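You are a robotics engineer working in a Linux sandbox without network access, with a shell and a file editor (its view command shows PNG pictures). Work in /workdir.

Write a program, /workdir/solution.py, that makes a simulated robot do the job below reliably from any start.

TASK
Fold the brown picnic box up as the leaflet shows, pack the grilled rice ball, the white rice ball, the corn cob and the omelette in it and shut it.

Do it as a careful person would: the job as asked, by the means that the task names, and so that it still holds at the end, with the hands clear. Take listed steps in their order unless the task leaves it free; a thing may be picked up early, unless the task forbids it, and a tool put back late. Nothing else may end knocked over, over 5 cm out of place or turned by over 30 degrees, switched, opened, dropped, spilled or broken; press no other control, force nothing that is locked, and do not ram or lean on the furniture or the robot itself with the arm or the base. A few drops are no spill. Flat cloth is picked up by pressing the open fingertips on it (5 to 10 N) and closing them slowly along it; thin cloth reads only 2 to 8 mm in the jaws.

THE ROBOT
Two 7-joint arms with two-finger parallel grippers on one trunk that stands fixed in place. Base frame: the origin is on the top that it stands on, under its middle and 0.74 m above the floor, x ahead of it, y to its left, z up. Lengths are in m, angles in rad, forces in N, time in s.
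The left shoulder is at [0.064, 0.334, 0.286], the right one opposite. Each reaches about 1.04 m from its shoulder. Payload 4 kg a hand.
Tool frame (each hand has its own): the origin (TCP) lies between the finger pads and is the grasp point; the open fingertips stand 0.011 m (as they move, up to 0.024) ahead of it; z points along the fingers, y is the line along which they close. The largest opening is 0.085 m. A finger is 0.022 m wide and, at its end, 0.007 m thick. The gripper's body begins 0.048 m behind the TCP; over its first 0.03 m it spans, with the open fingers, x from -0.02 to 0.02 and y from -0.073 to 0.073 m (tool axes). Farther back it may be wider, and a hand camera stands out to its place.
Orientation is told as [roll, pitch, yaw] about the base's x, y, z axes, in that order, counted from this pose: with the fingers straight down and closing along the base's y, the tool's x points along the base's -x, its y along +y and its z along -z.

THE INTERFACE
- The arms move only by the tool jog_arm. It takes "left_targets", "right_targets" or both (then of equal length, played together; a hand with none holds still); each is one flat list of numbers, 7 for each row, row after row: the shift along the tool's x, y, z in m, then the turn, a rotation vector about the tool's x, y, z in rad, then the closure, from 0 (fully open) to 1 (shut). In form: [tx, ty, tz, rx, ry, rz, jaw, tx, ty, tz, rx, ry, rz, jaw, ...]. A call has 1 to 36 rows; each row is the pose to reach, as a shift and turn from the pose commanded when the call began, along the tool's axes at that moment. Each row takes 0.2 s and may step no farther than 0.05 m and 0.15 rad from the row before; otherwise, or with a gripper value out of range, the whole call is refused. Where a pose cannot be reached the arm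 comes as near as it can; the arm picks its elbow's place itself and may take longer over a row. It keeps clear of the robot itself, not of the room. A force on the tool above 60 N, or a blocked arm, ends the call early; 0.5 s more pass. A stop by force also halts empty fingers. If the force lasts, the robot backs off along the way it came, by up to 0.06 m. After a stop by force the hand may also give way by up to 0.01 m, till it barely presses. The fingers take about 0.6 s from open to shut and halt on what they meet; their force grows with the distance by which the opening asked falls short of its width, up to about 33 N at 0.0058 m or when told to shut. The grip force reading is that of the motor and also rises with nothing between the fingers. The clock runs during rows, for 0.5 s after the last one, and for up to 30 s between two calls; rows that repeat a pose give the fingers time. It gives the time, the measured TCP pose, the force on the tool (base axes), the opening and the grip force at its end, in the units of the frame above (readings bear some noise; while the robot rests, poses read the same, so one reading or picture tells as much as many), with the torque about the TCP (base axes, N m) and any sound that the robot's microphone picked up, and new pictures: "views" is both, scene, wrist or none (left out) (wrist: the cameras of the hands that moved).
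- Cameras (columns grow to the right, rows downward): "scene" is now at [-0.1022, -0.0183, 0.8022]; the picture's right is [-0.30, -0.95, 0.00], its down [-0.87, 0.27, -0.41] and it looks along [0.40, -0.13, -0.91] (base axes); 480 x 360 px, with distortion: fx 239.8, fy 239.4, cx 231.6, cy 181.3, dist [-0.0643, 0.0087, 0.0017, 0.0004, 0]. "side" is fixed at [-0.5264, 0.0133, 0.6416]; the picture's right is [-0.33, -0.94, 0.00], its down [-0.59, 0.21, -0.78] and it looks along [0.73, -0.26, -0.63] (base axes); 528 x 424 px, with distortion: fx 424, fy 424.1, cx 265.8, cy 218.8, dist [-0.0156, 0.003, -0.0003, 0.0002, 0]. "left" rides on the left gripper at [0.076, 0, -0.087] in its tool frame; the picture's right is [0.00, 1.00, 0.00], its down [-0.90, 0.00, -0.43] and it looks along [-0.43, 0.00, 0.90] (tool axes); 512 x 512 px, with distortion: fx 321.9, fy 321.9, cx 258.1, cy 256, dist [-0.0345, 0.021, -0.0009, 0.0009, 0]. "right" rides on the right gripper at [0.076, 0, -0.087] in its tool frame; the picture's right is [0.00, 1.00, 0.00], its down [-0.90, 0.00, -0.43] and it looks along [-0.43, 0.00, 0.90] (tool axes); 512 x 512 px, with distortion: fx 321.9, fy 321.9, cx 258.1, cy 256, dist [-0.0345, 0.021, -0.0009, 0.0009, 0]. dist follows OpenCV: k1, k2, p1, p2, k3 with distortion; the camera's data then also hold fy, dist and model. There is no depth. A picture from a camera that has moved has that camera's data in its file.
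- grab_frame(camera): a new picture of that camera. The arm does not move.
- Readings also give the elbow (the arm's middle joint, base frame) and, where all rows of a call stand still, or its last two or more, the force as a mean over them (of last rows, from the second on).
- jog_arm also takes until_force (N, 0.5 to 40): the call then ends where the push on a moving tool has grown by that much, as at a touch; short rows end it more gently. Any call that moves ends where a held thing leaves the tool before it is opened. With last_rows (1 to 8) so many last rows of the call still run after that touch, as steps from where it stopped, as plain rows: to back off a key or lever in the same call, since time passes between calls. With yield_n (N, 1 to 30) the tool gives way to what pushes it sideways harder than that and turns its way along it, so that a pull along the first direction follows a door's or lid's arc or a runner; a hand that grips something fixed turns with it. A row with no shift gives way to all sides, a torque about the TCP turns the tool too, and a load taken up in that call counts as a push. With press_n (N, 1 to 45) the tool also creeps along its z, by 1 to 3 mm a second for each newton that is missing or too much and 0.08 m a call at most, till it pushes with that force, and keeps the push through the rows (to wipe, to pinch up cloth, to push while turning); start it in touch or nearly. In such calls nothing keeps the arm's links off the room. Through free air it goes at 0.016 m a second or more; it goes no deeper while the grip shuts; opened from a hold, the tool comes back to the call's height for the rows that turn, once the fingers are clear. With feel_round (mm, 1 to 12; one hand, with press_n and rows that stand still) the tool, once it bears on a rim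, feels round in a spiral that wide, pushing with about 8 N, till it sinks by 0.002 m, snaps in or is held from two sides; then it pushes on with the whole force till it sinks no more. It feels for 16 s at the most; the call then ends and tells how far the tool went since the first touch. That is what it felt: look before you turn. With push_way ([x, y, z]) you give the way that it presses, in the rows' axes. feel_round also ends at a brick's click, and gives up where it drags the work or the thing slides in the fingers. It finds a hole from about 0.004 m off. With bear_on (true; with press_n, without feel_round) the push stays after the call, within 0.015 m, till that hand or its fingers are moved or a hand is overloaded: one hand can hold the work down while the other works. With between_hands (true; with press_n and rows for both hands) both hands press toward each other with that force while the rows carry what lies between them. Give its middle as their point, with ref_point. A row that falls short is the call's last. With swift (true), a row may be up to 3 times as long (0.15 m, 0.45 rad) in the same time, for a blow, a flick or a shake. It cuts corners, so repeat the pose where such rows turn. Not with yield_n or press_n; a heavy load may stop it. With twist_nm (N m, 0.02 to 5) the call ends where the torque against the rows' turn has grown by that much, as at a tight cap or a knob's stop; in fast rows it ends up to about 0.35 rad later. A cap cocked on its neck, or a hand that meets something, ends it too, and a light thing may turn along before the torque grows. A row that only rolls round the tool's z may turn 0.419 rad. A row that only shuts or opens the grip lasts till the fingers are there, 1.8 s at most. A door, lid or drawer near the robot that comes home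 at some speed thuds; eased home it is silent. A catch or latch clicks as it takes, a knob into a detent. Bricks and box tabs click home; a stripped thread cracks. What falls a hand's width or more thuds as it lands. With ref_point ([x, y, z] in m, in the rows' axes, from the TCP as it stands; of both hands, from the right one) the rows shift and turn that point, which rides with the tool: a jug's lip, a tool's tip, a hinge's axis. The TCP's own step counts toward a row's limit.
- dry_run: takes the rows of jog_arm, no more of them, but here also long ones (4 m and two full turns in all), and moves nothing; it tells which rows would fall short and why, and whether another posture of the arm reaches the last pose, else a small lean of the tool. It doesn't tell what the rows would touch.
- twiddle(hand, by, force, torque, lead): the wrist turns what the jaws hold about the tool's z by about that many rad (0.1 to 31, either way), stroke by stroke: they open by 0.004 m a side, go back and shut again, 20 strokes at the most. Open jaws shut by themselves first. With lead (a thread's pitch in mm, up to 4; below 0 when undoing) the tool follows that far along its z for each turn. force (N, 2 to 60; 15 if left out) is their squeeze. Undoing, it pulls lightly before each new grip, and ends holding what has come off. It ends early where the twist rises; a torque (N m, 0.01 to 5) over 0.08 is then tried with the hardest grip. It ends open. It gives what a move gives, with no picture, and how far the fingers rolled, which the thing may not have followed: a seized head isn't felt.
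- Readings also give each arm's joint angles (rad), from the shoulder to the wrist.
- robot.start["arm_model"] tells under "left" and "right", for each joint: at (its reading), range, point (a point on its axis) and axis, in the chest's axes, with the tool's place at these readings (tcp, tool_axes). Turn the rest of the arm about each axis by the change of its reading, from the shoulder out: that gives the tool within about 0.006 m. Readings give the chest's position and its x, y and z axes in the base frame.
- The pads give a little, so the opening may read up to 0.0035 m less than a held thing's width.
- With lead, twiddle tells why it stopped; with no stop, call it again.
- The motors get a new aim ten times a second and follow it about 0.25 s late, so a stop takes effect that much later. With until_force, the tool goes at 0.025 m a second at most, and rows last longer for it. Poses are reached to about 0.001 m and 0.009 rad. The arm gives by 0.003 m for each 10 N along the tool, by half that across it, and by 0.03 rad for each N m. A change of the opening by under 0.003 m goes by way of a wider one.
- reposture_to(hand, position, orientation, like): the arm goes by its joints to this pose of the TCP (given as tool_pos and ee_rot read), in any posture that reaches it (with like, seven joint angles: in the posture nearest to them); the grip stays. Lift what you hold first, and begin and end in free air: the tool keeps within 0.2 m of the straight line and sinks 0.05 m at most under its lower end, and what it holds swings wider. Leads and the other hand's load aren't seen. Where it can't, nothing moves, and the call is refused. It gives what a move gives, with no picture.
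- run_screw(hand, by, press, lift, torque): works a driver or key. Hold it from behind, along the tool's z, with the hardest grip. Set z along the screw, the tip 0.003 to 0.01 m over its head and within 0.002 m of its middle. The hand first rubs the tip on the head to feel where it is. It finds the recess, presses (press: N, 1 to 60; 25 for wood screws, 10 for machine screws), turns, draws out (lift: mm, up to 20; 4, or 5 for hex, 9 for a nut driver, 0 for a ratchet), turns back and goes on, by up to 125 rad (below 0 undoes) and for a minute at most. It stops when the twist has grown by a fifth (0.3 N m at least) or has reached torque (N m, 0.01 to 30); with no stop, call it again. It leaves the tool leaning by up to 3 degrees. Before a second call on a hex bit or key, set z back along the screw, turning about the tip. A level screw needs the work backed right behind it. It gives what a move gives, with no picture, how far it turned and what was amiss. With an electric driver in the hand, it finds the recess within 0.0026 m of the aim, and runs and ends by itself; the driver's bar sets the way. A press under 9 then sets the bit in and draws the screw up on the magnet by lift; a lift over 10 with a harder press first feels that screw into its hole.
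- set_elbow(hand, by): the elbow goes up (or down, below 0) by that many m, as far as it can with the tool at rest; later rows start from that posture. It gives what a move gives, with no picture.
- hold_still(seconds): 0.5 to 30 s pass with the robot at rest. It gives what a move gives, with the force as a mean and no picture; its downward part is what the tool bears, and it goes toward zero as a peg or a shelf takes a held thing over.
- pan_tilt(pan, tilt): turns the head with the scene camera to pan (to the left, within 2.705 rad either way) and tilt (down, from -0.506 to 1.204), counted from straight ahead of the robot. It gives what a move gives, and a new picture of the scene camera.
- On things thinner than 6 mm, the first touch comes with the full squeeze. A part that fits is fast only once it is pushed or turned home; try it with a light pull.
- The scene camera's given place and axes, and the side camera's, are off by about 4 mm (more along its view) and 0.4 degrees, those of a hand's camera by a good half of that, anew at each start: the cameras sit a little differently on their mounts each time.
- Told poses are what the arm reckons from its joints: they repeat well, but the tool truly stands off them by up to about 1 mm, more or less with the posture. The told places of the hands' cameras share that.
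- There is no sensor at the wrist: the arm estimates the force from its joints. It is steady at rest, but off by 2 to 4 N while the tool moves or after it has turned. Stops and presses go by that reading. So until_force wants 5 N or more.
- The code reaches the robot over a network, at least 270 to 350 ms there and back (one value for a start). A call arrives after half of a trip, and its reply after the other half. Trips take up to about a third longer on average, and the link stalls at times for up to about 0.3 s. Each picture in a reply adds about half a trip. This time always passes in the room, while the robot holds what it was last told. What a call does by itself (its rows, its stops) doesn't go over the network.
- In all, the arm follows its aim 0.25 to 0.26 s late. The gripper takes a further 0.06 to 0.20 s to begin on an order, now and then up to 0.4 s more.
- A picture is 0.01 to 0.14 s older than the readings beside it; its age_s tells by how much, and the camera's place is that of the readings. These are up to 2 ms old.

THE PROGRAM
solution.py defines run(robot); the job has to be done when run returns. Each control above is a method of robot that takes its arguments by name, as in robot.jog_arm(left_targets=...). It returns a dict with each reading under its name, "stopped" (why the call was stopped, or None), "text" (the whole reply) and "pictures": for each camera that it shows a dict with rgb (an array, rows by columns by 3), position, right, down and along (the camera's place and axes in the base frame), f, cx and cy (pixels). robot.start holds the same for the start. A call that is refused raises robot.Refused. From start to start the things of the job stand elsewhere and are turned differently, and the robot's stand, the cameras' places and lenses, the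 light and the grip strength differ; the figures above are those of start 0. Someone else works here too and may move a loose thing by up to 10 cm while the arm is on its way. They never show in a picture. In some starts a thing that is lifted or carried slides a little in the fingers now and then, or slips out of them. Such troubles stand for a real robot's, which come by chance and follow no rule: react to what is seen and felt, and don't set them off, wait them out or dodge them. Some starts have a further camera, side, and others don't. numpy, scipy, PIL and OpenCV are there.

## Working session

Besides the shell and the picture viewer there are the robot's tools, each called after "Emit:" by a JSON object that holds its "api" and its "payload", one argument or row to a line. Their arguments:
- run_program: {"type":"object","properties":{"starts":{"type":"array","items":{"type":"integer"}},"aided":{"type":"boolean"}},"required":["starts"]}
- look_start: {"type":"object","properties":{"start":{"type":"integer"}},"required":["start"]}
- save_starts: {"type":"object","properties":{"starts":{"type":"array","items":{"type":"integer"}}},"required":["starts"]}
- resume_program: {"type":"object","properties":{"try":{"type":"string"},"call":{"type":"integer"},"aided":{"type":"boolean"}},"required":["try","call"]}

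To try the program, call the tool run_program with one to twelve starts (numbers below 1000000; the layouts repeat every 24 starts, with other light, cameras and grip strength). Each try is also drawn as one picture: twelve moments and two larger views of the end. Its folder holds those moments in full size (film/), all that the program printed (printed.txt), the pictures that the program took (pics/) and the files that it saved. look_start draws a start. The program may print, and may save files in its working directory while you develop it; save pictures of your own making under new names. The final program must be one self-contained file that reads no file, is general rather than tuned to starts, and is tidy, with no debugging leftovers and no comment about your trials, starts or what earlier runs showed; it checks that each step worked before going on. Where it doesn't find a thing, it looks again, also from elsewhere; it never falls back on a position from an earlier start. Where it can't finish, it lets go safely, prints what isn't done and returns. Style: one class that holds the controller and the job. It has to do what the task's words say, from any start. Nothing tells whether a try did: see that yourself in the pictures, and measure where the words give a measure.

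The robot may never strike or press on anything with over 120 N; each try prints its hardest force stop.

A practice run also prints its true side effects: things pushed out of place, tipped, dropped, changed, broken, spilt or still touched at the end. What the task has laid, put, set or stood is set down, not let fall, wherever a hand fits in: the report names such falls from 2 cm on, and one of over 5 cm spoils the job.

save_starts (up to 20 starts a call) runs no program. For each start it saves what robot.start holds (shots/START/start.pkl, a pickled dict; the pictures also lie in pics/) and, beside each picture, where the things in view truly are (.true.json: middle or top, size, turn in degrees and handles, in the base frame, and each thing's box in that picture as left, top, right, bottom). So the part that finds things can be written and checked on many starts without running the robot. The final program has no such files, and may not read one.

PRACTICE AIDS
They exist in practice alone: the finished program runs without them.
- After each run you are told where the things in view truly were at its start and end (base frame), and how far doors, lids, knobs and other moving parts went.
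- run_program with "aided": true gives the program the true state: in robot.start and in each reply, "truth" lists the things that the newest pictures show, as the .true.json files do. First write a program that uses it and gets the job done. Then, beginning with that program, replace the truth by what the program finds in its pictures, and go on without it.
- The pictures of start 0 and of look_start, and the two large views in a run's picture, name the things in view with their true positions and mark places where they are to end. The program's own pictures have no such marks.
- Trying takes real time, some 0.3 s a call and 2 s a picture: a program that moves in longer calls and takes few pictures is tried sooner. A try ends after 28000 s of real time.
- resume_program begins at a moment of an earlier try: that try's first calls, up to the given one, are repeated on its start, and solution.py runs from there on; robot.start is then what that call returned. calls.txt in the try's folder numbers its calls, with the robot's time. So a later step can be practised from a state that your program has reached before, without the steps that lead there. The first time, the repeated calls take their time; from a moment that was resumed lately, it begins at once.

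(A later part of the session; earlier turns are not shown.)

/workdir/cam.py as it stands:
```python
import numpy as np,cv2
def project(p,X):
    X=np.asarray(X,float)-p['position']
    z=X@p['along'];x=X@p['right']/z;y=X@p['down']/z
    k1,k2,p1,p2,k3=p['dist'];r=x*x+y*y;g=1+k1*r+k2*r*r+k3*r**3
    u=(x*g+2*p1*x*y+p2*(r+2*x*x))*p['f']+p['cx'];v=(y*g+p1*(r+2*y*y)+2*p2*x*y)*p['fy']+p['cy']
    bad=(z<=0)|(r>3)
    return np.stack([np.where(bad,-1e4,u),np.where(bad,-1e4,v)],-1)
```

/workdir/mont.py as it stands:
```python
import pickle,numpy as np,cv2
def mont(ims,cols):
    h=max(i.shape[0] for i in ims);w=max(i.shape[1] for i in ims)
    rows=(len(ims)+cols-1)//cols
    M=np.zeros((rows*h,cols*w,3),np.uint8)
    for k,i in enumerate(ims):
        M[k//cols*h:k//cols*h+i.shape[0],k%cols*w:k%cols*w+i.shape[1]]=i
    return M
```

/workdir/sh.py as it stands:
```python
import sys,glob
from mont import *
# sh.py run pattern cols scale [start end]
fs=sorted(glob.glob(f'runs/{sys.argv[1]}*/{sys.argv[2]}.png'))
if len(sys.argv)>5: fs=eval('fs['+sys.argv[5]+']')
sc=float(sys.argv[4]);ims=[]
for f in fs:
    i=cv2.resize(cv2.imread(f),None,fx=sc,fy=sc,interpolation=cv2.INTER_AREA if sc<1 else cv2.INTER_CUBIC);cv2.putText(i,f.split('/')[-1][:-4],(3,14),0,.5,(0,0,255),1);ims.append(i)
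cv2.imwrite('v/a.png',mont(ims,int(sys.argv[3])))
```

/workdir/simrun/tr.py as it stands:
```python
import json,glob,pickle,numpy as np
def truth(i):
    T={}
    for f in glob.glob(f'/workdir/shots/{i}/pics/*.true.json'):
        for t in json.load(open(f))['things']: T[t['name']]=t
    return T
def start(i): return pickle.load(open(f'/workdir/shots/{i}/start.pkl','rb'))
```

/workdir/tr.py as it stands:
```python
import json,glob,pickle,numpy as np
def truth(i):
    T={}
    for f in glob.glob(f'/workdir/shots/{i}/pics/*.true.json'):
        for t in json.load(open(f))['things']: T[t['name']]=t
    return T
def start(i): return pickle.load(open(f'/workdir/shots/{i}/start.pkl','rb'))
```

View /workdir/runs/061_start7/film.png

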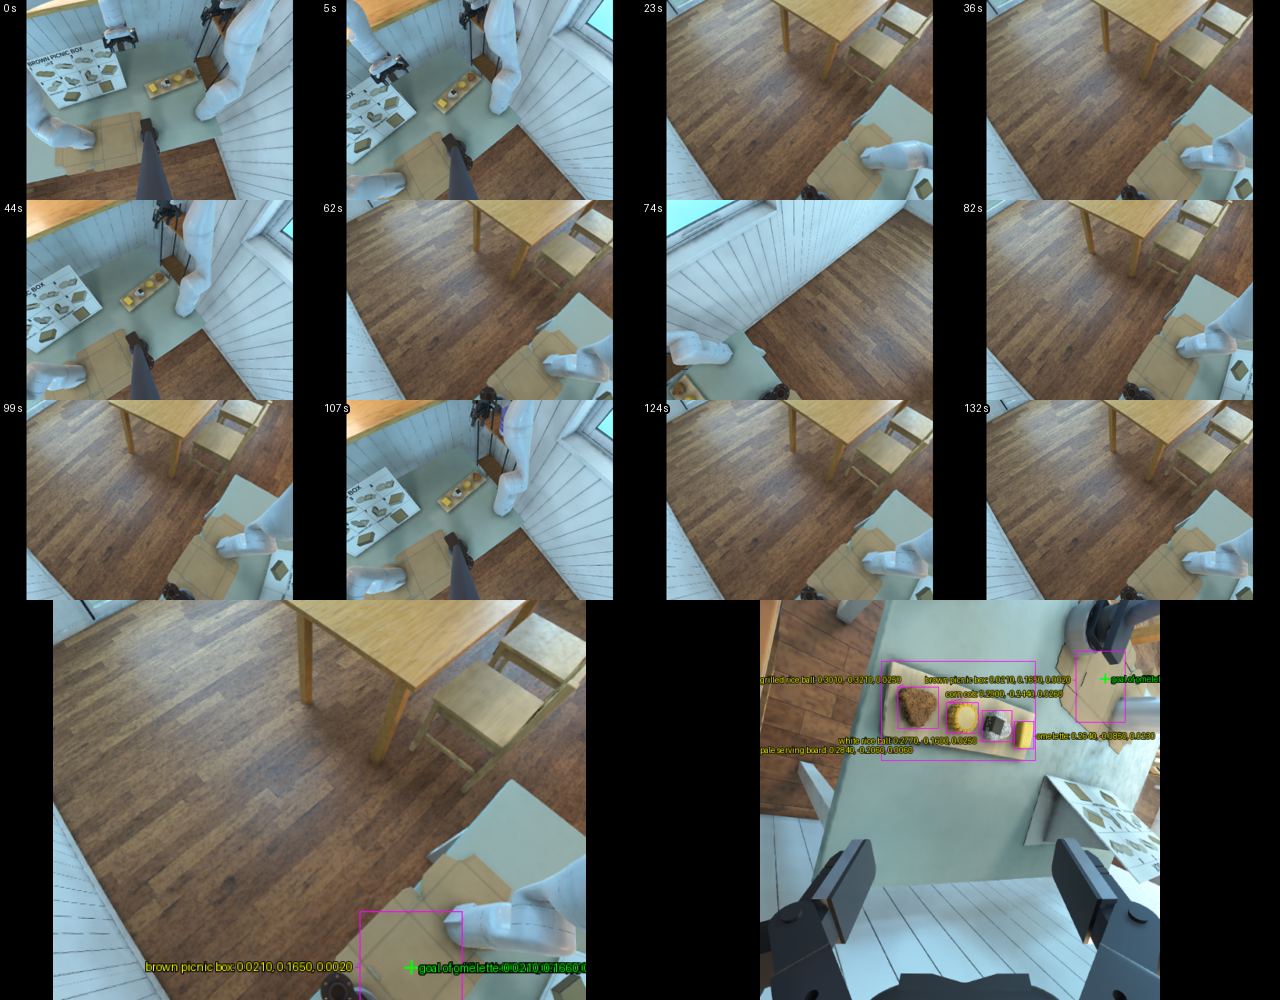

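```bash
cd /workdir && python - <<'E'
from tr import *
import numpy as np
for i in (3,7,11,0,1,4,6,9,14):
    s=start(i); print(i, np.round(s['right_tool_pos'],3), np.round(s['left_tool_pos'],3), np.round(s['right_joint angles'],2))
E
cat room.py; ls runs/061_start7/pics | grep png | tr '\n' ' '; python sh.py 061_start7 'pics/00[02]*' 2 1.3
```

```text
3 [ 0.467 -0.278  0.283] [0.526 0.136 0.277] [-0.7   0.68 -1.45  1.6   0.68  1.48  2.35]
7 [ 0.456 -0.452  0.248] [0.375 0.026 0.269] [ 0.25  0.36  0.76  1.7  -0.26  1.18 -2.56]
11 [ 0.483 -0.355  0.294] [0.523 0.145 0.233] [ 0.74  0.48  1.25  1.58 -0.46  1.41 -2.6 ]
0 [ 0.415 -0.581  0.313] [ 0.376 -0.01   0.342] [-0.32  0.31  0.42  1.48 -0.13  1.38 -2.4 ]
1 [ 0.502 -0.53   0.312] [ 0.376 -0.006  0.26 ] [ 0.02  0.48  0.74  1.32 -0.32  1.46 -2.44]
4 [ 0.411 -0.472  0.308] [ 0.372 -0.052  0.256] [ 0.35  0.23  0.93  1.68 -0.19  1.33 -2.53]
6 [0.452 0.085 0.25 ] [0.448 0.515 0.32 ] [ 0.84  0.67  0.06  1.08 -0.04  1.39  2.35]
9 [ 0.491 -0.232  0.321] [0.475 0.263 0.264] [-0.43  0.52 -1.09  1.4   0.46  1.49  2.5 ]
14 [ 0.373 -0.56   0.235] [ 0.542 -0.034  0.317] [-0.34  0.27  0.39  1.8  -0.11  1.09 -2.38]
from tr import *
from cam import *
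from mont import *
O={3:(0,0,0),16:(0,0,0),0:(.15,.35,-45),1:(.15,.45,-45),6:(.25,.35,180),17:(0,.3,0),9:(.25,.05,-135),22:(.15,.45,-45)}
def tobase(i,P):
    x,y,a=O[i];a=np.radians(a);R=np.array([[np.cos(a),-np.sin(a),0],[np.sin(a),np.cos(a),0],[0,0,1]]);return (np.array(P)-[x,y,0])@R
def rect(x0,x1,y0,y1,z): return [[x0,y0,z],[x1,y0,z],[x1,y1,z],[x0,y1,z],[x0,y0,z]]
L=[rect(-.11,.59,-.4,.8,0),rect(-1,.68,-.68,2,-.74),rect(.62,1.1,-.3,2,.33),rect(.25,.55,-.66,-.47,.227)]
ims=[]
for i,c in [(3,'scene'),(16,'side'),(1,'scene'),(22,'side'),(6,'scene'),(17,'side')]:
    p=start(i)['pictures'][c];k=1.25;im=cv2.resize(p['rgb'][:,:,::-1],None,fx=k,fy=k)
    for l in L:
        for a,b in zip(l,l[1:]):
            for u in project(p,tobase(i,np.linspace(a,b,50))): cv2.circle(im,(int(u[0]*k),int(u[1]*k)),1,(0,0,255),-1)
    for z in np.arange(0,.8,.1):
        for t in np.arange(0,6.28,.3):
            u=project(p,[.03*np.cos(t)-.0,.03*np.sin(t),z]);cv2.circle(im,(int(u[0]*k),int(u[1]*k)),0,(0,255,255),-1)
    ims.append(im)
cv2.imwrite('v/a.png',mont(ims,3))
000_left.png 000_right.png 000_scene.png 000_side.png 001_scene.png 002_scene.png 003_scene.png 004_scene.png 017_scene.png 018_scene.png 019_scene.png 020_scene.png 029_scene.png 030_scene.png 031_scene.png 032_scene.png 041_scene.png 042_scene.png 043_scene.png 044_scene.png 
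```

View /workdir/v/a.png

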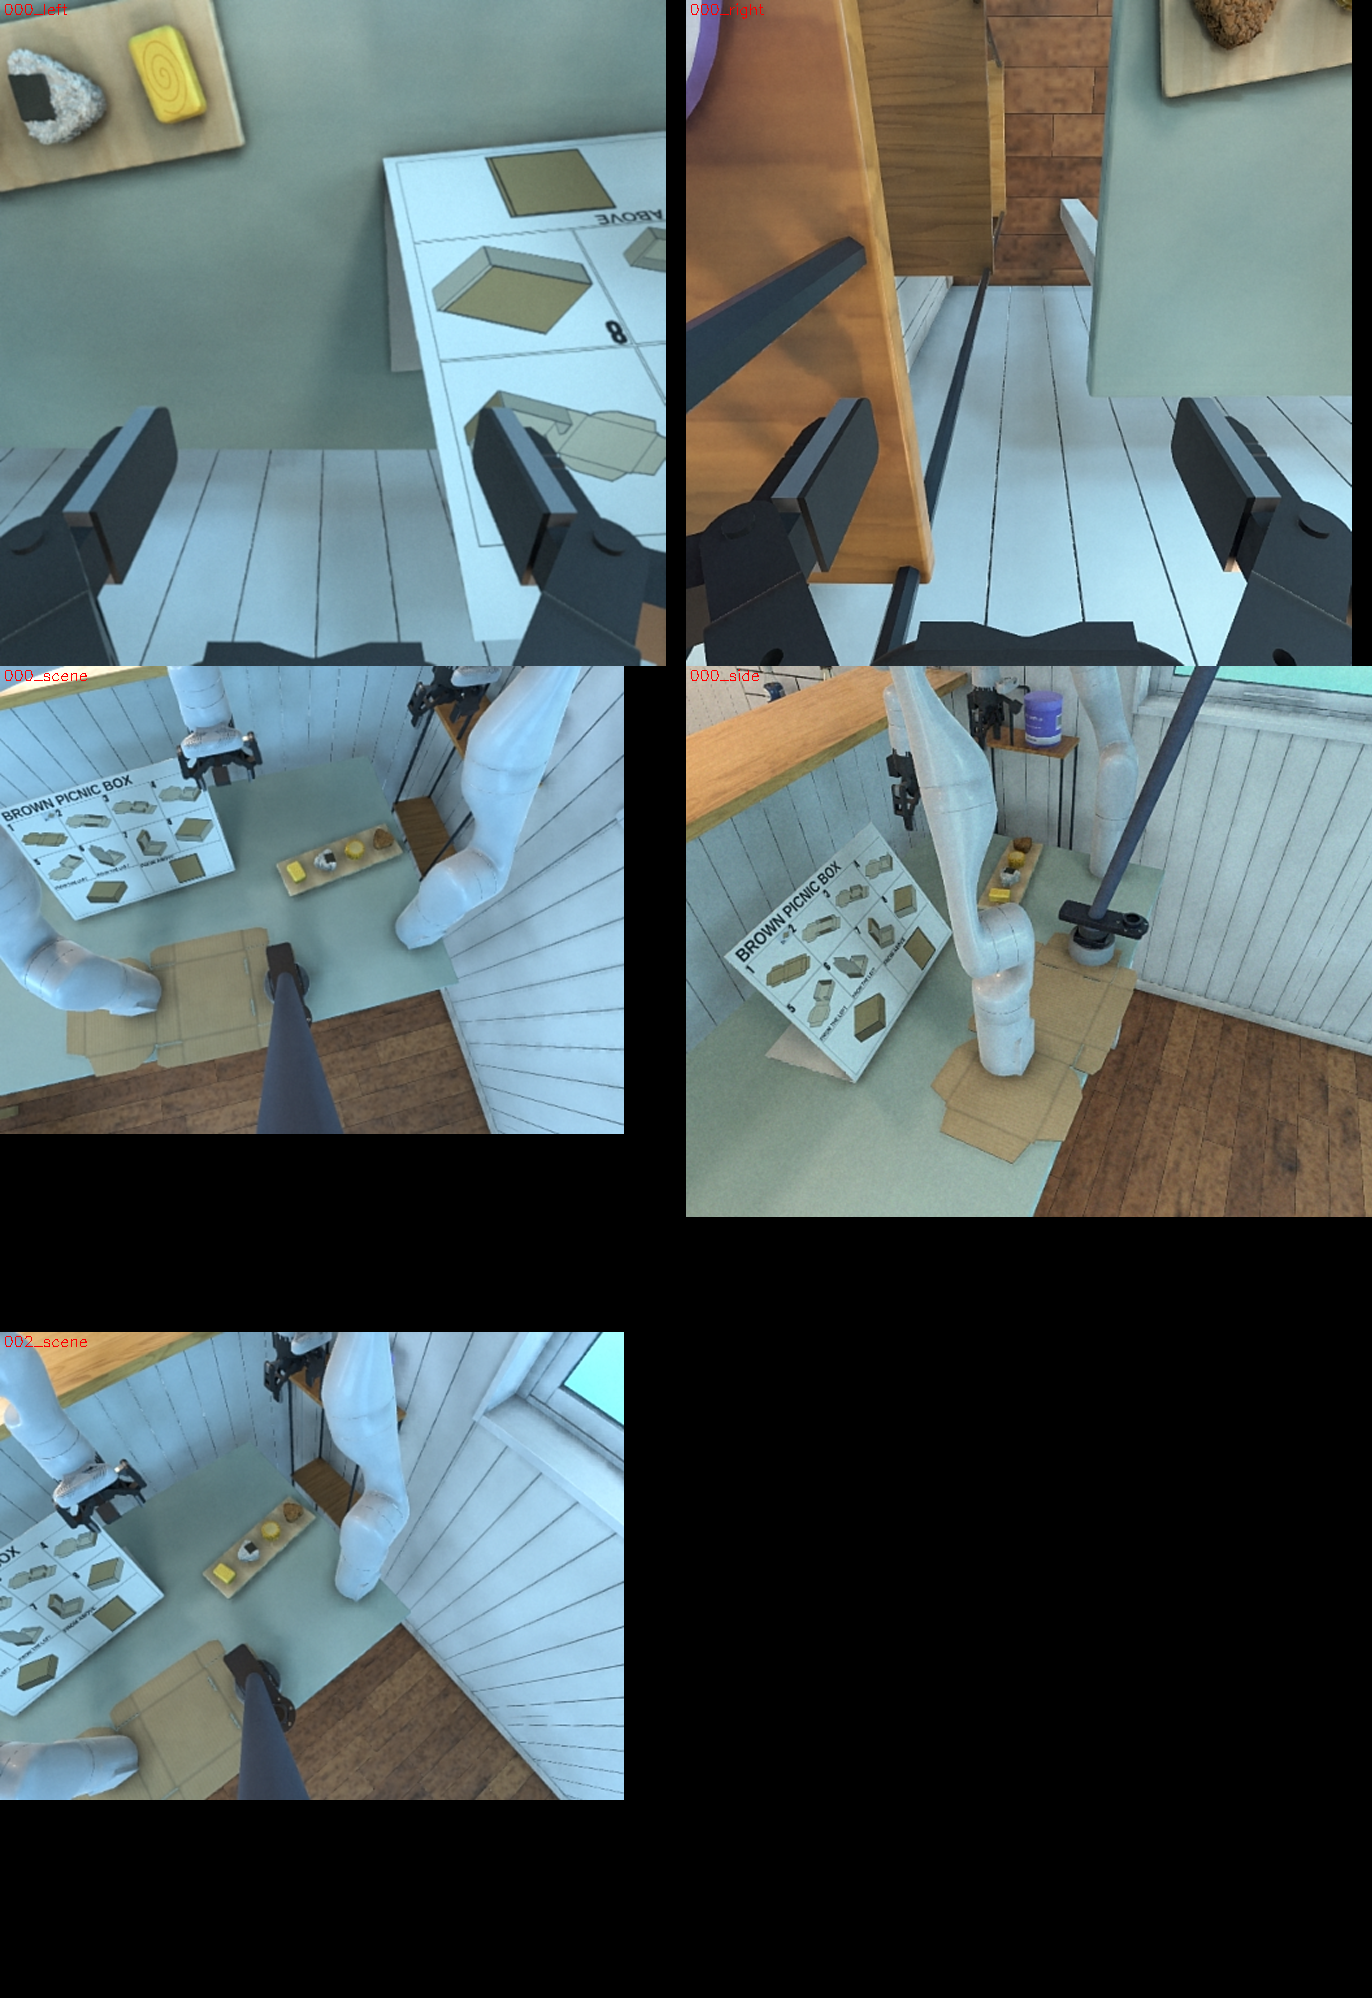

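```bash
cd /workdir
echo == 11; grep -B4 -A1 TROUBLE runs/061_start11/log.txt | cut -c1-220; echo == 6; grep -B3 -A1 TROUBLE runs/061_start6/log.txt | cut -c1-220;  echo == 0; grep -B4 -A12 TROUBLE runs/061_start0/log.txt | cut -c1-220
```

```text
== 11
#0 SURVEY
#22   r0 loose lrssss m0.38 s-69 d2.9 / rlrssss m0.38 s36 d2.4 / rrlrssss m0.43 s128 d2.1 / rrrlrssss m0.48 s241 d1.4 moved(0,0,0.0) err(60,3,9.2) 
#22 TROUBLE the box cannot be made out
#25 SURVEY
--
#196 SHIFT 2 to (18.0,194.8,-20.8) t655
#210   r19 FIRM slr m0.71 s86 d1.2 moved(-0,-0,-0.0) err(0,0,-0.2) 
#216   r20 FIRM slr m0.69 s137 d1.1 moved(-0,-0,0.1) err(-0,0,-0.1) 
#216 LFE 1.5 r(-147,-125)z(0.0,-0.2)x(-0.0,-1.0) l(35,190)z(-0.4,-0.6)x(0.1,-0.8) at(17.3,194.4,-20.7) t696
#219 TROUBLE the left arm would not move (it found no way there; nothing moved)
#225 SURVEY
--
#342   r30 FIRM slr m0.73 s109 d1.2 moved(0,0,-0.0) err(0,-1,-0.1) 
#342 LFE 1.4 r(-147,-125)z(-0.0,-0.2)x(0.0,1.0) l(35,190)z(-0.4,-0.6)x(-0.9,0.1) at(32.1,172.3,-20.9) t1002
#357   r31 FIRM slr m0.68 s92 d1.3 moved(0,-0,0.1) err(1,-1,0.0) 
#363   r32 loose slr m0.66 s102 d2.1 [89 m0.66 l16] moved(2,-0,0.5) err(1,-1,0.3) lfe=90
#363 TROUBLE the hands cannot get at the inner
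#369 SURVEY
--
#395   r34 wrb ok m0.88 sh1.00 z12 err(-1,-2,-0.2) tilt 0
#395   r34 cc ok m0.84 sh1.00 z12 err(-2,-2,0.0) tilt 0
#395   r34 omele ok m0.86 sh1.00 z12 err(-3,-1,0.2) tilt 0
#395   table(257.5,210.0,0.6) leaflet(255.6,264.1,-97.4) board(269.1,-161.8,-74.1) errs (1,0,0.6) (-0,0,-0.1)
#395 TROUBLE the hands cannot get at the inner
#398 SURVEY
--
#417   r36 wrb ok m0.87 sh1.00 z12 err(1,-0,0.4) tilt 0
#417   r36 cc ok m0.85 sh1.00 z12 err(0,-2,0.0) tilt 0
#417   r36 omele ok m0.88 sh1.00 z12 err(-1,-1,-0.4) tilt 0
#417   table(256.2,211.2,0.3) leaflet(254.8,264.6,-97.4) board(270.2,-161.8,-74.1) errs (1,-1,0.6) (0,1,-0.1)
#417 TROUBLE the hands cannot get at the inner
#423 END real 1284
== 6
#226   r19 loose slr m0.70 s144 d1.6 [49,145 m0.71 l10] moved(1,4,0.0) err(-1,0,0.1) front=50 inner=35 ridge=57
#226 FRONT 0.5 r(-0,-99)z(-0.0,0.4)x(1.0,0.0) l(40,210)z(-0.3,0.5)x(-0.7,-0.7) at(241.5,15.9,-176.6) t792
#246   r20 FIRM slr m0.68 s150 d1.2 moved(-0,0,0.0) err(-1,0,0.2) inner=35 ridge=57
#247 TROUBLE the right hand was stopped (out of reach)
#253 SURVEY
== 0
#451   r41 grb ok m0.88 sh1.00 z3 err(-1,1,-0.6) tilt 0 in(37.3,-34.8,118.8)
#451 CC 0.9 r(-734,-10)z(0.0,0.0)x(0.9,0.5)  at(-70.1,204.1,131.6) t1613
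#459   r42 cc ok m0.89 sh1.00 z12 err(-0,-0,-0.0) tilt 0
#461   r43 cc NO m0.89 sh0.53 z12 err(-0,1,-0.0) tilt 0
#461 TROUBLE the corn cob is not to be seen where it was
#465 SURVEY
#485   r44 loose lrssss m0.65 s332 d1.5 moved(-2,1,-0.6) err(-1,2,-0.3) 
#489   r45 wrb ok m0.79 sh1.00 z12 err(-0,1,1.1) tilt 0
#489   r45 cc ok m0.87 sh1.00 z12 err(0,-0,0.0) tilt 0
#489   r45 omele ok m0.84 sh1.00 z12 err(1,2,-2.9) tilt 0
#489   table(176.2,-22.5,45.0) leaflet(232.6,5.4,-49.8) board(395.9,-363.2,129.4) errs (-1,7,-1.8) (-1,-1,-0.6)
#489 CC 0.5 r(-749,-76)z(0.0,0.0)x(0.5,0.9)  at(-70.0,202.0,131.0) t1731
#496   r46 cc ok m0.90 sh1.00 z12 err(0,-1,0.0) tilt 0
#498   r47 cc ok m0.89 sh1.00 z12 err(1,-2,0.0) tilt 0
#500   w45.6/42.8 g12
#502   w45.6/42.8 g12
#508   r48 FIRM sr m0.73 s134 d1.2 moved(0,-0,0.1) err(-1,1,-0.3) 
```

```bash
cd /workdir && echo == 3; grep -B5 -A1 TROUBLE runs/061_start3/log.txt | cut -c1-220; grep -A2 "FRONT\|RW " runs/061_start3/log.txt | tail -16| cut -c1-200; grep STOP runs/061_start3/log.txt | cut -c1-250; grep -c SHIFT runs/061*/log.txt;  echo == 22; grep -B3 TROUBLE runs/061_start22/log.txt | cut -c1-220 | head -24
```

```text
== 3
#295 INNER 0.9 l(0,-214)z(-0.0,-0.1)x(-0.0,-1.0) r(0,70)z(0.0,-0.7)x(-0.0,-0.7) at(72.4,630.9,-151.8) t1073
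#313   r32 FIRM slr m0.75 s138 d1.1 moved(0,1,0.0) err(0,-1,0.2) 
#322   r33 loose slr m0.72 s203 d1.6 [52,143 m0.72 l18] moved(3,6,0.3) err(1,-0,0.2) front=49 inner=35 ridge=56
#322 FRONT 0.2 l(-0,-99)z(-0.0,0.4)x(1.0,0.0) r(-40,210)z(-0.2,-0.3)x(-0.7,-0.7) at(72.4,623.7,-151.4) t1192
#335   r34 FIRM slr m0.74 s200 d1.1 moved(-0,0,-0.1) err(0,0,0.0) 
#342 TROUBLE the inner wall is caught across the fingers
#347 SURVEY
--
#428   r39 FIRM sl m0.76 s40 d1.3 moved(-0,0,-0.0) err(-0,-0,-0.2) 
#433   r40 FIRM sl m0.71 s68 d1.3 moved(-0,-0,-0.0) err(0,-0,-0.3) 
#433 RW 1.2 l(144,205)z(0.1,0.5)x(1.0,-0.0) r(-60,180)z(0.0,-0.5)x(-0.0,-0.8) at(158.2,679.2,-175.8) t1539
#450   r41 FIRM slr m0.68 s89 d2.5 moved(2,3,1.1) err(2,2,0.8)  447:STOP  the arm was blocked; the commanded pose
#469   r42 loose slr m0.56 s92 d2.2 [4 m0.75 l51] / lslr m0.55 s138 d1.9 [3 m0.75 l57] moved(-12,-3,1.2) err(-0,1,0.1) 
#469 TROUBLE the right wing has not stayed folded
#472 RW 1.3 l(144,205)z(0.1,0.5)x(1.0,-0.0) r(-60,180)z(0.0,-0.5)x(-1.0,-0.0) at(168.7,680.3,-173.5) t1671
#489   r43 FIRM slr m0.76 s119 d1.2 moved(0,0,0.0) err(0,2,0.1)  486:STOP  the arm was blocked (hand on something 
#505   r44 loose slr m0.55 s84 d2.2 [2 m0.68 l37] / rslr m0.56 s173 d1.8 [4 m0.69 l63] moved(-14,-4,1.6) err(1,1,0.2) 
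#505 TROUBLE the right wing has not stayed folded
#508 RW 1.1 l(144,205)z(0.1,0.5)x(1.0,-0.0) r(-60,180)z(0.0,-0.5)x(-0.0,-0.8) at(181.6,685.5,-171.8) t1767
--
#380 FRONT 0.5 l(0,-99)z(0.0,0.4)x(1.0,0.0) r(0,210)z(0.0,-0.3)x(-0.0,-1.0) at(73.0,623.0,-151.5) t1379
#398   r37 FIRM slr m0.76 s199 d1.1 moved(-0,0,-0.1) err(0,1,0.0) 
#417   r38 loose slr m0.75 s146 d1.7 [92,272 m0.75 l8] moved(-0,-0,-0.2) err(-0,0,-0.3) front=90 inner=84 ridge=95 403:STOP  the held thing left the tool; the comma 409:heard: click, click
--
#433 RW 1.2 l(144,205)z(0.1,0.5)x(1.0,-0.0) r(-60,180)z(0.0,-0.5)x(-0.0,-0.8) at(158.2,679.2,-175.8) t1539
#450   r41 FIRM slr m0.68 s89 d2.5 moved(2,3,1.1) err(2,2,0.8)  447:STOP  the arm was blocked; the commanded pose
#469   r42 loose slr m0.56 s92 d2.2 [4 m0.75 l51] / lslr m0.55 s138 d1.9 [3 m0.75 l57] moved(-12,-3,1.2) err(-0,1,0.1) 
--
#472 RW 1.3 l(144,205)z(0.1,0.5)x(1.0,-0.0) r(-60,180)z(0.0,-0.5)x(-1.0,-0.0) at(168.7,680.3,-173.5) t1671
#489   r43 FIRM slr m0.76 s119 d1.2 moved(0,0,0.0) err(0,2,0.1)  486:STOP  the arm was blocked (hand on something 
#505   r44 loose slr m0.55 s84 d2.2 [2 m0.68 l37] / rslr m0.56 s173 d1.8 [4 m0.69 l63] moved(-14,-4,1.6) err(1,1,0.2) 
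--
#508 RW 1.1 l(144,205)z(0.1,0.5)x(1.0,-0.0) r(-60,180)z(0.0,-0.5)x(-0.0,-0.8) at(181.6,685.5,-171.8) t1767
#522   r45 FIRM slr m0.76 s102 d1.1 moved(0,0,0.1) err(1,1,0.3)  518:STOP  the arm was blocked; the commanded pose
#533   r46 loose slr m0.72 s168 d2.0 [102 m0.72 l43] moved(-10,4,-0.1) err(1,1,0.4) rw=103
#154   r16 FIRM slr m0.63 s110 d1.3 moved(1,-0,-0.1) err(-2,1,-0.0)  148:STOP  the force on the tool passed its limit 
#417   r38 loose slr m0.75 s146 d1.7 [92,272 m0.75 l8] moved(-0,-0,-0.2) err(-0,0,-0.3) front=90 inner=84 ridge=95 403:STOP  the held thing left the tool; the comma 409:heard: click, click
#450   r41 FIRM slr m0.68 s89 d2.5 moved(2,3,1.1) err(2,2,0.8)  447:STOP  the arm was blocked; the commanded pose
#489   r43 FIRM slr m0.76 s119 d1.2 moved(0,0,0.0) err(0,2,0.1)  486:STOP  the arm was blocked (hand on something 
#522   r45 FIRM slr m0.76 s102 d1.1 moved(0,0,0.1) err(1,1,0.3)  518:STOP  the arm was blocked; the commanded pose
runs/061_start0/log.txt:4
runs/061_start11/log.txt:8
runs/061_start22/log.txt:5
runs/061_start3/log.txt:14
runs/061_start6/log.txt:2
runs/061_start7/log.txt:0
== 22
#198   r19 loose slr m0.74 s168 d1.3 [91 m0.76 l15] moved(-1,1,0.2) err(-0,-0,-0.3) rbe=90
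#198 INNER 1.3 r(0,-214)z(-0.2,-0.1)x(-0.0,-1.0) l(0,55)z(0.0,-0.3)x(1.0,-0.0) at(192.6,-221.3,55.7) t727
#213   r20 FIRM slr m0.82 s121 d1.0 moved(-0,-0,0.0) err(1,-0,-0.3) 
#216 TROUBLE the right hand was stopped (stopped in row 1 (right hand): the force on the tool passed its limit at 60 N (the readings are from after the stop); the commanded pose is now the measured one) 216:STOP  the for
--
#457 CC 0.6 r(-127,-159)z(-0.2,0.2)x(0.7,-0.7)  at(275.6,-265.9,60.3) t1616
#461   r45 cc ok m0.85 sh1.00 z12 err(-1,-3,0.0) tilt 0
#463   r46 cc NO m0.66 sh1.00 z12 err(-1,-2,0.0) tilt 0
#463 TROUBLE the corn cob is not to be seen where it was
--
#489 CC 0.6 r(-127,-159)z(-0.2,0.2)x(0.7,-0.7)  at(274.8,-265.2,60.2) t1728
#493   r49 cc ok m0.85 sh1.00 z12 err(-1,-2,-0.0) tilt 0
#495   r50 cc NO m0.66 sh1.00 z12 err(0,-1,-0.0) tilt 0
#495 TROUBLE the corn cob is not to be seen where it was
--
#537 CC 0.6 r(-127,-159)z(-0.2,0.2)x(0.7,-0.7)  at(274.8,-265.3,60.1) t1887
#540   r57 cc ok m0.86 sh1.00 z12 err(-1,-3,0.0) tilt 0
#542   r58 cc NO m0.68 sh1.00 z12 err(-1,-3,0.0) tilt 0
#542 TROUBLE the corn cob is not to be seen where it was
--
#567 CC 0.6 r(-128,-159)z(-0.2,0.2)x(0.7,-0.7)  at(276.1,-265.0,60.3) t2030
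#571   r61 cc ok m0.85 sh1.00 z12 err(-1,-2,0.0) tilt 0
#573   r62 cc NO m0.67 sh1.00 z12 err(-0,-1,0.0) tilt 0
#573 TROUBLE the corn cob is not to be seen where it was
```

```bash
cd /workdir && grep -h "click" runs/061*/log.txt | cut -c1-200; grep -B3 "#154" runs/061_start3/log.txt | cut -c1-200; sed -n '140,152p;335,344p' runs/061_start3/calls.txt | cut -c1-200; grep "SHIFT\|^#[0-9]* [A-Z]* [0-9]" runs/061_start3/log.txt | cut -c1-150 | head -40
```

```text
#285   r27 loose slr m0.71 s117 d2.1 [91,271 m0.71 l9] moved(-1,0,0.6) err(-1,-2,0.1) front=89 inner=90 ridge=89 277:heard: click, click
#280   r24 loose slr m0.77 s140 d1.6 [90,270 m0.77 l5] moved(-0,2,-0.4) err(-0,-0,-0.3) front=90 inner=96 ridge=84 266:STOP  the held thing left the tool; the comma 275:heard: click, click
#417   r38 loose slr m0.75 s146 d1.7 [92,272 m0.75 l8] moved(-0,-0,-0.2) err(-0,0,-0.3) front=90 inner=84 ridge=95 403:STOP  the held thing left the tool; the comma 409:heard: click, click
#318   r24 loose slr m0.78 s189 d1.6 [89,269 m0.78 l11] moved(1,2,0.3) err(-1,0,0.1) front=90 inner=98 ridge=81 304:STOP  the held thing left the tool; the comma 312:heard: click, click
#133   r14 FIRM sr m0.56 s31 d1.4 moved(-1,0,0.0) err(-1,1,0.1) 
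#138   r15 FIRM sr m0.67 s102 d1.3 moved(-0,-0,-0.1) err(-1,1,0.2) 
#138 LS 1.9 r(-157,0)z(-0.1,0.0)x(-1.0,0.0) l(10,-35)z(-0.5,0.3)x(0.9,0.1) at(28.8,196.7,-3.8) t545
#154   r16 FIRM slr m0.63 s110 d1.3 moved(1,-0,-0.1) err(-2,1,-0.0)  148:STOP  the force on the tool passed its limit 
140 375.9 s reposture_to
141 379.4 s reposture_to
142 382.6 s reposture_to
143 385.8 s reposture_to
144 389.1 s reposture_to
145 392.4 s reposture_to
146 396.3 s jog_arm
147 397.6 s jog_arm
148 399.1 s jog_arm
149 400.7 s jog_arm
150 402.3 s jog_arm
151 403.9 s jog_arm
152 404.2 s grab_frame
335 856.5 s grab_frame
336 862.0 s jog_arm
337 863.6 s jog_arm
338 865.0 s jog_arm
339 866.4 s jog_arm
340 867.8 s jog_arm
341 870.2 s jog_arm
342 872.6 s jog_arm
343 874.0 s jog_arm
344 876.2 s jog_arm
#21 SHIFT 2 to (36.0,192.9,0.1) t128
#35 SHIFT 3 to (37.4,133.0,0.1) t197
#50 SHIFT 2 to (35.5,133.9,-0.1) t247
#64 RS 0.7 r(157,-0)z(0.1,-0.0)x(1.0,-0.0) l(-55,0)z(0.5,0.0)x(0.0,1.0) at(33.8,142.3,-0.1) t289
#98 SHIFT 3 to (17.8,168.3,-11.8) t401
#118 SHIFT 2 to (17.0,168.4,-15.8) t479
#128 SHIFT 3 to (29.9,196.7,-3.7) t520
#138 LS 1.9 r(-157,0)z(-0.1,0.0)x(-1.0,0.0) l(10,-35)z(-0.5,0.3)x(0.9,0.1) at(28.8,196.7,-3.8) t545
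#166 SHIFT 14 to (257.9,518.3,-28.1) t648
#203 LBE 0.4 l(-147,118)z(0.0,0.0)x(0.0,1.0) r(35,-170)z(-0.2,0.3)x(0.0,1.0) at(257.1,518.5,-28.0) t748
#226 RBE 0.2 l(147,118)z(0.0,0.0)x(-0.0,1.0) r(10,-170)z(-0.3,-0.0)x(0.0,1.0) at(256.0,512.5,-28.2) t809
#244 RFE 0.8 r(147,-118)z(0.0,0.2)x(-0.0,1.0) l(-35,115)z(0.0,0.0)x(0.0,1.0) at(254.4,510.9,-27.3) t853
#260 LFE 0.9 l(-147,-132)z(-0.0,-0.5)x(0.0,0.9) r(35,-170)z(-0.3,0.2)x(0.0,1.0) at(253.8,510.8,-27.9) t892
#278 SHIFT 17 to (71.4,631.2,-151.8) t971
#295 INNER 0.9 l(0,-214)z(-0.0,-0.1)x(-0.0,-1.0) r(0,70)z(0.0,-0.7)x(-0.0,-0.7) at(72.4,630.9,-151.8) t1073
#322 FRONT 0.2 l(-0,-99)z(-0.0,0.4)x(1.0,0.0) r(-40,210)z(-0.2,-0.3)x(-0.7,-0.7) at(72.4,623.7,-151.4) t1192
#380 FRONT 0.5 l(0,-99)z(0.0,0.4)x(1.0,0.0) r(0,210)z(0.0,-0.3)x(-0.0,-1.0) at(73.0,623.0,-151.5) t1379
#417 SHIFT 5 to (157.8,679.2,-175.8) t1494
#433 RW 1.2 l(144,205)z(0.1,0.5)x(1.0,-0.0) r(-60,180)z(0.0,-0.5)x(-0.0,-0.8) at(158.2,679.2,-175.8) t1539
#472 RW 1.3 l(144,205)z(0.1,0.5)x(1.0,-0.0) r(-60,180)z(0.0,-0.5)x(-1.0,-0.0) at(168.7,680.3,-173.5) t1671
#508 RW 1.1 l(144,205)z(0.1,0.5)x(1.0,-0.0) r(-60,180)z(0.0,-0.5)x(-0.0,-0.8) at(181.6,685.5,-171.8) t1767
#533 SHIFT 5 to (177.5,585.3,-175.8) t1855
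#550 FLAP 0.6 r(-0,362)z(0.2,0.1)x(0.0,1.0) l(-0,150)z(0.3,0.5)x(0.1,-0.9) at(178.8,585.3,-175.8) t1927
#576 SHIFT 2 to (180.5,615.9,-175.7) t2033
#593 SHIFT 5 to (96.9,672.3,-159.7) t2090
#603 LW 1.9 l(-144,233)z(-0.1,0.6)x(-1.0,0.0) r(10,233)z(0.0,-0.5)x(-0.0,-0.8) at(96.8,672.5,-159.6) t2134
#630 SHIFT 16 to (216.1,456.0,81.2) t2254
#647 BACK 0.5 l(26,300)z(-0.2,0.0)x(1.0,-0.0) r(-41,-83)z(0.2,-0.0)x(1.0,0.0) at(216.8,456.2,81.3) t2329
#671 WRB 1.0 r(-551,-120)z(0.1,0.5)x(0.1,0.9)  at(217.3,455.8,81.6) t2403
#694 CC 1.0 l(-587,-53)z(-0.1,0.2)x(-0.4,0.9)  at(217.6,455.8,81.5) t2465
#719 OMELE 1.1 r(-506,-199)z(0.2,0.1)x(0.8,0.5)  at(217.6,455.5,81.5) t2518
#742 GRB 1.1 l(-629,14)z(-0.1,0.2)x(0.5,-0.9)  at(217.6,455.8,81.5) t2577
#766 SHIFT 3 to (260.1,497.7,81.4) t2632
#777 LID 1.0 l(0,302)z(-0.2,-0.0)x(-0.0,-1.0) r(-40,33)z(0.5,0.0)x(-0.0,-1.0) at(260.5,498.1,81.5) t2657
```

```bash
cd /workdir && cat lk.py pv.py | head -70; grep -v "FIRM" runs/061_start22/log.txt | sed -n 8,45p | cut -c1-170 | grep -v " ok m"
```

```text
import pickle,numpy as np,cv2,glob,sys
from mont import mont
def load(run):
    D=pickle.load(open(glob.glob(f'/workdir/runs/{run}/looks.pkl')[0],'rb'))
    return D
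def rgb(v): return cv2.imdecode(v['pic']['rgb'],1)
def sheet(ims,cols,size,labels=None,out='v/a.png'):
    o=[]
    for k,i in enumerate(ims):
        if i.ndim==2: i=np.dstack([i]*3)
        s=size/max(i.shape[:2]); i=cv2.resize(np.ascontiguousarray(i[...,::-1]).astype(np.uint8),None,fx=s,fy=s,interpolation=cv2.INTER_AREA if s<1 else cv2.INTER_CUBIC)
        if labels: cv2.putText(i,str(labels[k]),(3,12),0,.42,(0,0,255),1)
        o.append(i)
    cv2.imwrite('/workdir/'+out,mont(o,cols))
if __name__=='__main__':
    D=load(sys.argv[1]); R=D['record']; ims=[];lab=[]
    for n in eval(sys.argv[2]):
        for v in R[n]['views']:
            if len(sys.argv)>5 and v['name'][0] not in sys.argv[5]: continue
            ims.append(rgb(v)); lab.append(f"{n} {R[n]['what'][:4]} {R[n]['step']} {v['name'][0]}")
    sheet(ims,int(sys.argv[3]),int(sys.argv[4]),lab)
from lib import *; from lk import *
class Off:
    def __init__(s,run):
        s.D=load(run); s.R=s.D['record']; st=dict(s.D['start']); st['pictures']={c:s.R[0]['views'][0]['pic'] for c in CAMERAS}
        s.d=PicnicPacker(type('R',(),{'start':st})()); s.i=int(run.split('start')[1])%24
    def views(s,n):
        d=s.d; return [make_view(v['name'],{**v['pic'],'rgb':rgb(v)},np.concatenate([d.spheres(h,v['joints'][h][None],v['opening'][h])[0] for h in HANDS]+[d.columns(),POST])) for v in s.R[n]['views']]
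    def nominal(s,n): return {k:v for k,v in s.R[n]['angles'].items() if abs(v)>3}
def colour(v):
    l,w,g,c=v.shades.transpose(2,0,1); m=l-g/3; return np.clip(np.exp(np.dstack([m+w/2,m+g,m-w/2]))-8,0,255)*(.6+.4*c[...,None])
def overlay(v,box,angles,k=1):
    im=cv2.resize(colour(v).astype(np.uint8),None,fx=k,fy=k,interpolation=cv2.INTER_CUBIC); e=card_edges(v,box_frames(box,angles))
    for p,m in zip(e.places,matched(e)): cv2.circle(im,tuple((((p+.5)*k-.5)*16).round().astype(int).tolist()),20,(int(255*(1-m)),int(255*m),0),-1,cv2.LINE_AA,4)
    return im
RUNS=['051_start5','051_start13','051_start18','055_start2','055_start9']
from tr import start,truth
def shot(i):
    st=start(i); d=PicnicPacker(type('R',(),{'start':st})())
    sp=np.concatenate([d.present_spheres(h) for h in HANDS]+[d.columns(),POST])
    return d,[make_view(c,st['pictures'][c],sp) for c in CAMERAS]
def feat(v,ref):
    s=v.shades[...,:3]-ref; return [np.clip(128+s[...,0]*130,0,255),np.clip(70+s[...,1]*170,0,255),np.clip(128+s[...,2]*600,0,255)]

def draw(v,items,k=1):
    im=cv2.resize(colour(v).astype(np.uint8),None,fx=k,fy=k,interpolation=cv2.INTER_CUBIC)
    for pat,fr in items:
        c,sh=contrasts(v,pat,fr[None])
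        for p,m,s in zip(pixels(v,placed(fr,pat.pairs.mean(1))),c[0],sh[0]):
            if s: cv2.circle(im,tuple((((p+.5)*k-.5)*16).round().astype(int).tolist()),24,(int(255*min(1,1-m)),int(255*max(m,0)),0),-1,cv2.LINE_AA,4)
    return im
def miss(a,b,sym=360):
    e=place_of(np.linalg.inv(b)@a); return np.array([e[0]*1000,e[1]*1000,(e[2]+sym/2)%sym-sym/2]).round(1)
def true_leaflet(t): return flat_pose(*t['centre'][:2],t['yaw'])@pose((0,-.0965,0))
#19 SHIFT 4 to (118.9,-198.2,45.7) t124
#38   r3 loose sl m0.79 s139 d2.1 moved(4,-34,0.4) err(0,1,-0.1) 
#38 RS 2.2 l(157,-65)z(0.1,-0.2)x(-1.0,0.0) r(-55,-70)z(-0.0,0.7)x(-1.0,-0.0) at(146.6,-219.6,46.0) t188
#65   r5 loose slr m0.75 s117 d2.3 [84 m0.75 l47] [-44 m0.75 l26] [-43 m0.75 l27] moved(1,-2,0.1) err(-0,-0,-0.3) rs=83
#65 SHIFT 3 to (205.2,-220.6,46.0) t297
#79 LS 1.8 r(-157,-65)z(-0.1,0.6)x(-1.0,0.0) l(55,-70)z(0.2,-0.3)x(0.0,1.0) at(205.1,-220.7,45.7) t336
#108   r9 loose slr m0.55 s90 d2.2 [71 m0.63 l25] [-6 m0.73 l31] [-9 m0.78 l25] / lslr m0.52 s123 d1.9 [72 m0.62 l48] [-6 m0.74 l63] [-11 m0.79 l50] moved(8,2,-0.8) err(-
#108 RFE 0.3 r(147,-118)z(0.0,0.2)x(-0.0,-1.0) l(10,115)z(0.0,0.0)x(-0.0,-1.0) at(209.6,-213.7,44.9) t436
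#128   r11 loose slr m0.78 s204 d1.6 [90 m0.78 l19] moved(1,1,-0.4) err(-0,0,-0.5) rfe=89
#128 LBE 0.8 l(-147,119)z(-0.0,-0.5)x(0.0,0.9) r(35,-115)z(-0.0,0.3)x(-0.0,-1.0) at(209.1,-212.6,44.3) t518
#147   r13 loose slr m0.70 s192 d1.5 [87 m0.72 l27] moved(0,3,-0.7) err(-1,-1,-0.4) lbe=89
#147 LFE 0.9 r(-147,-119)z(-0.0,0.5)x(0.0,0.9) l(-10,115)z(0.0,0.0)x(-0.7,-0.7) at(207.6,-210.5,43.6) t577
#166   r15 loose slr m0.76 s154 d1.5 [90 m0.76 l10] moved(3,2,0.4) err(-1,-0,-0.5) lfe=91
#166 SHIFT 3 to (194.1,-221.0,55.9) t645
#180 RBE 0.3 l(147,118)z(0.0,0.0)x(-0.0,-1.0) r(-35,-170)z(0.2,0.3)x(0.7,0.7) at(194.0,-220.9,55.7) t676
#198   r19 loose slr m0.74 s168 d1.3 [91 m0.76 l15] moved(-1,1,0.2) err(-0,-0,-0.3) rbe=90
#198 INNER 1.3 r(0,-214)z(-0.2,-0.1)x(-0.0,-1.0) l(0,55)z(0.0,-0.3)x(1.0,-0.0) at(192.6,-221.3,55.7) t727
#216 TROUBLE the right hand was stopped (stopped in row 1 (right hand): the force on the tool passed its limit at 60 N (the readings are from after the stop); the command
#222 SURVEY
#244   r21 loose lrssss m0.71 s373 d1.2 [46,132 m0.71 l21] moved(0,-9,0.6) err(-0,0,-0.3) inner=30
#247   table(247.5,-90.0,44.7) leaflet(219.1,-13.7,-48.9) board(383.1,-427.9,-46.9) errs (0,8,-1.9) (1,-1,0.1)
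#247 FRONT 0.6 r(-3,-99)z(-0.2,0.4)x(1.0,0.1) l(40,115)z(0.0,0.0)x(0.0,1.0) at(200.7,-226.9,56.4) t901
#280   r24 loose slr m0.77 s140 d1.6 [90,270 m0.77 l5] moved(-0,2,-0.4) err(-0,-0,-0.3) front=90 inner=96 ridge=84 266:STOP  the held thing left the tool; the comma 275:h
#280 LW 1.4 l(-144,205)z(-0.1,-0.0)x(-1.0,0.0) r(60,180)z(-0.3,0.5)x(-0.7,-0.7) at(198.9,-226.2,55.9) t1008
#304   r26 loose slr m0.75 s155 d2.3 [102 m0.75 l62] moved(1,1,-0.8) err(-0,-0,-0.2) lw=103
#304 SHIFT 3 to (254.7,-280.9,59.3) t1139
#321 FLAP 1.1 l(-0,362)z(0.2,0.1)x(0.0,1.0) r(-20,150)z(-0.5,-0.0)x(0.8,-0.0) at(254.4,-280.4,59.3) t1186
#347   r30 loose slr m0.71 s147 d2.5 [103 m0.71 l33] moved(-0,1,-0.3) err(0,-0,-0.1) flap=103
#347 SHIFT 2 to (281.4,-265.8,62.8) t1297
#364 RW 2.2 r(144,205)z(0.1,0.6)x(-1.0,-0.0) l(-35,205)z(0.0,-0.3)x(-0.7,0.7) at(281.2,-265.1,62.8) t1335
#390   r34 loose slr m0.72 s207 d2.2 [103 m0.72 l59] moved(-3,4,-2.1) err(0,0,-0.0) rw=103
#390 BACK 1.3 r(-4,301)z(-0.2,0.0)x(-1.0,-0.0) l(41,-83)z(-0.2,0.0)x(-1.0,-0.0) at(276.3,-265.6,60.7) t1413
#419   r36 loose slr m0.68 s187 d1.7 [38,33 m0.70 l28] [53 m0.72 l3] moved(-0,1,-0.3) err(-0,1,-0.1) 
#419 WRB 0.5 r(-54,-184)z(-0.1,0.2)x(-0.6,0.8)  at(275.5,-265.2,60.3) t1514
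```

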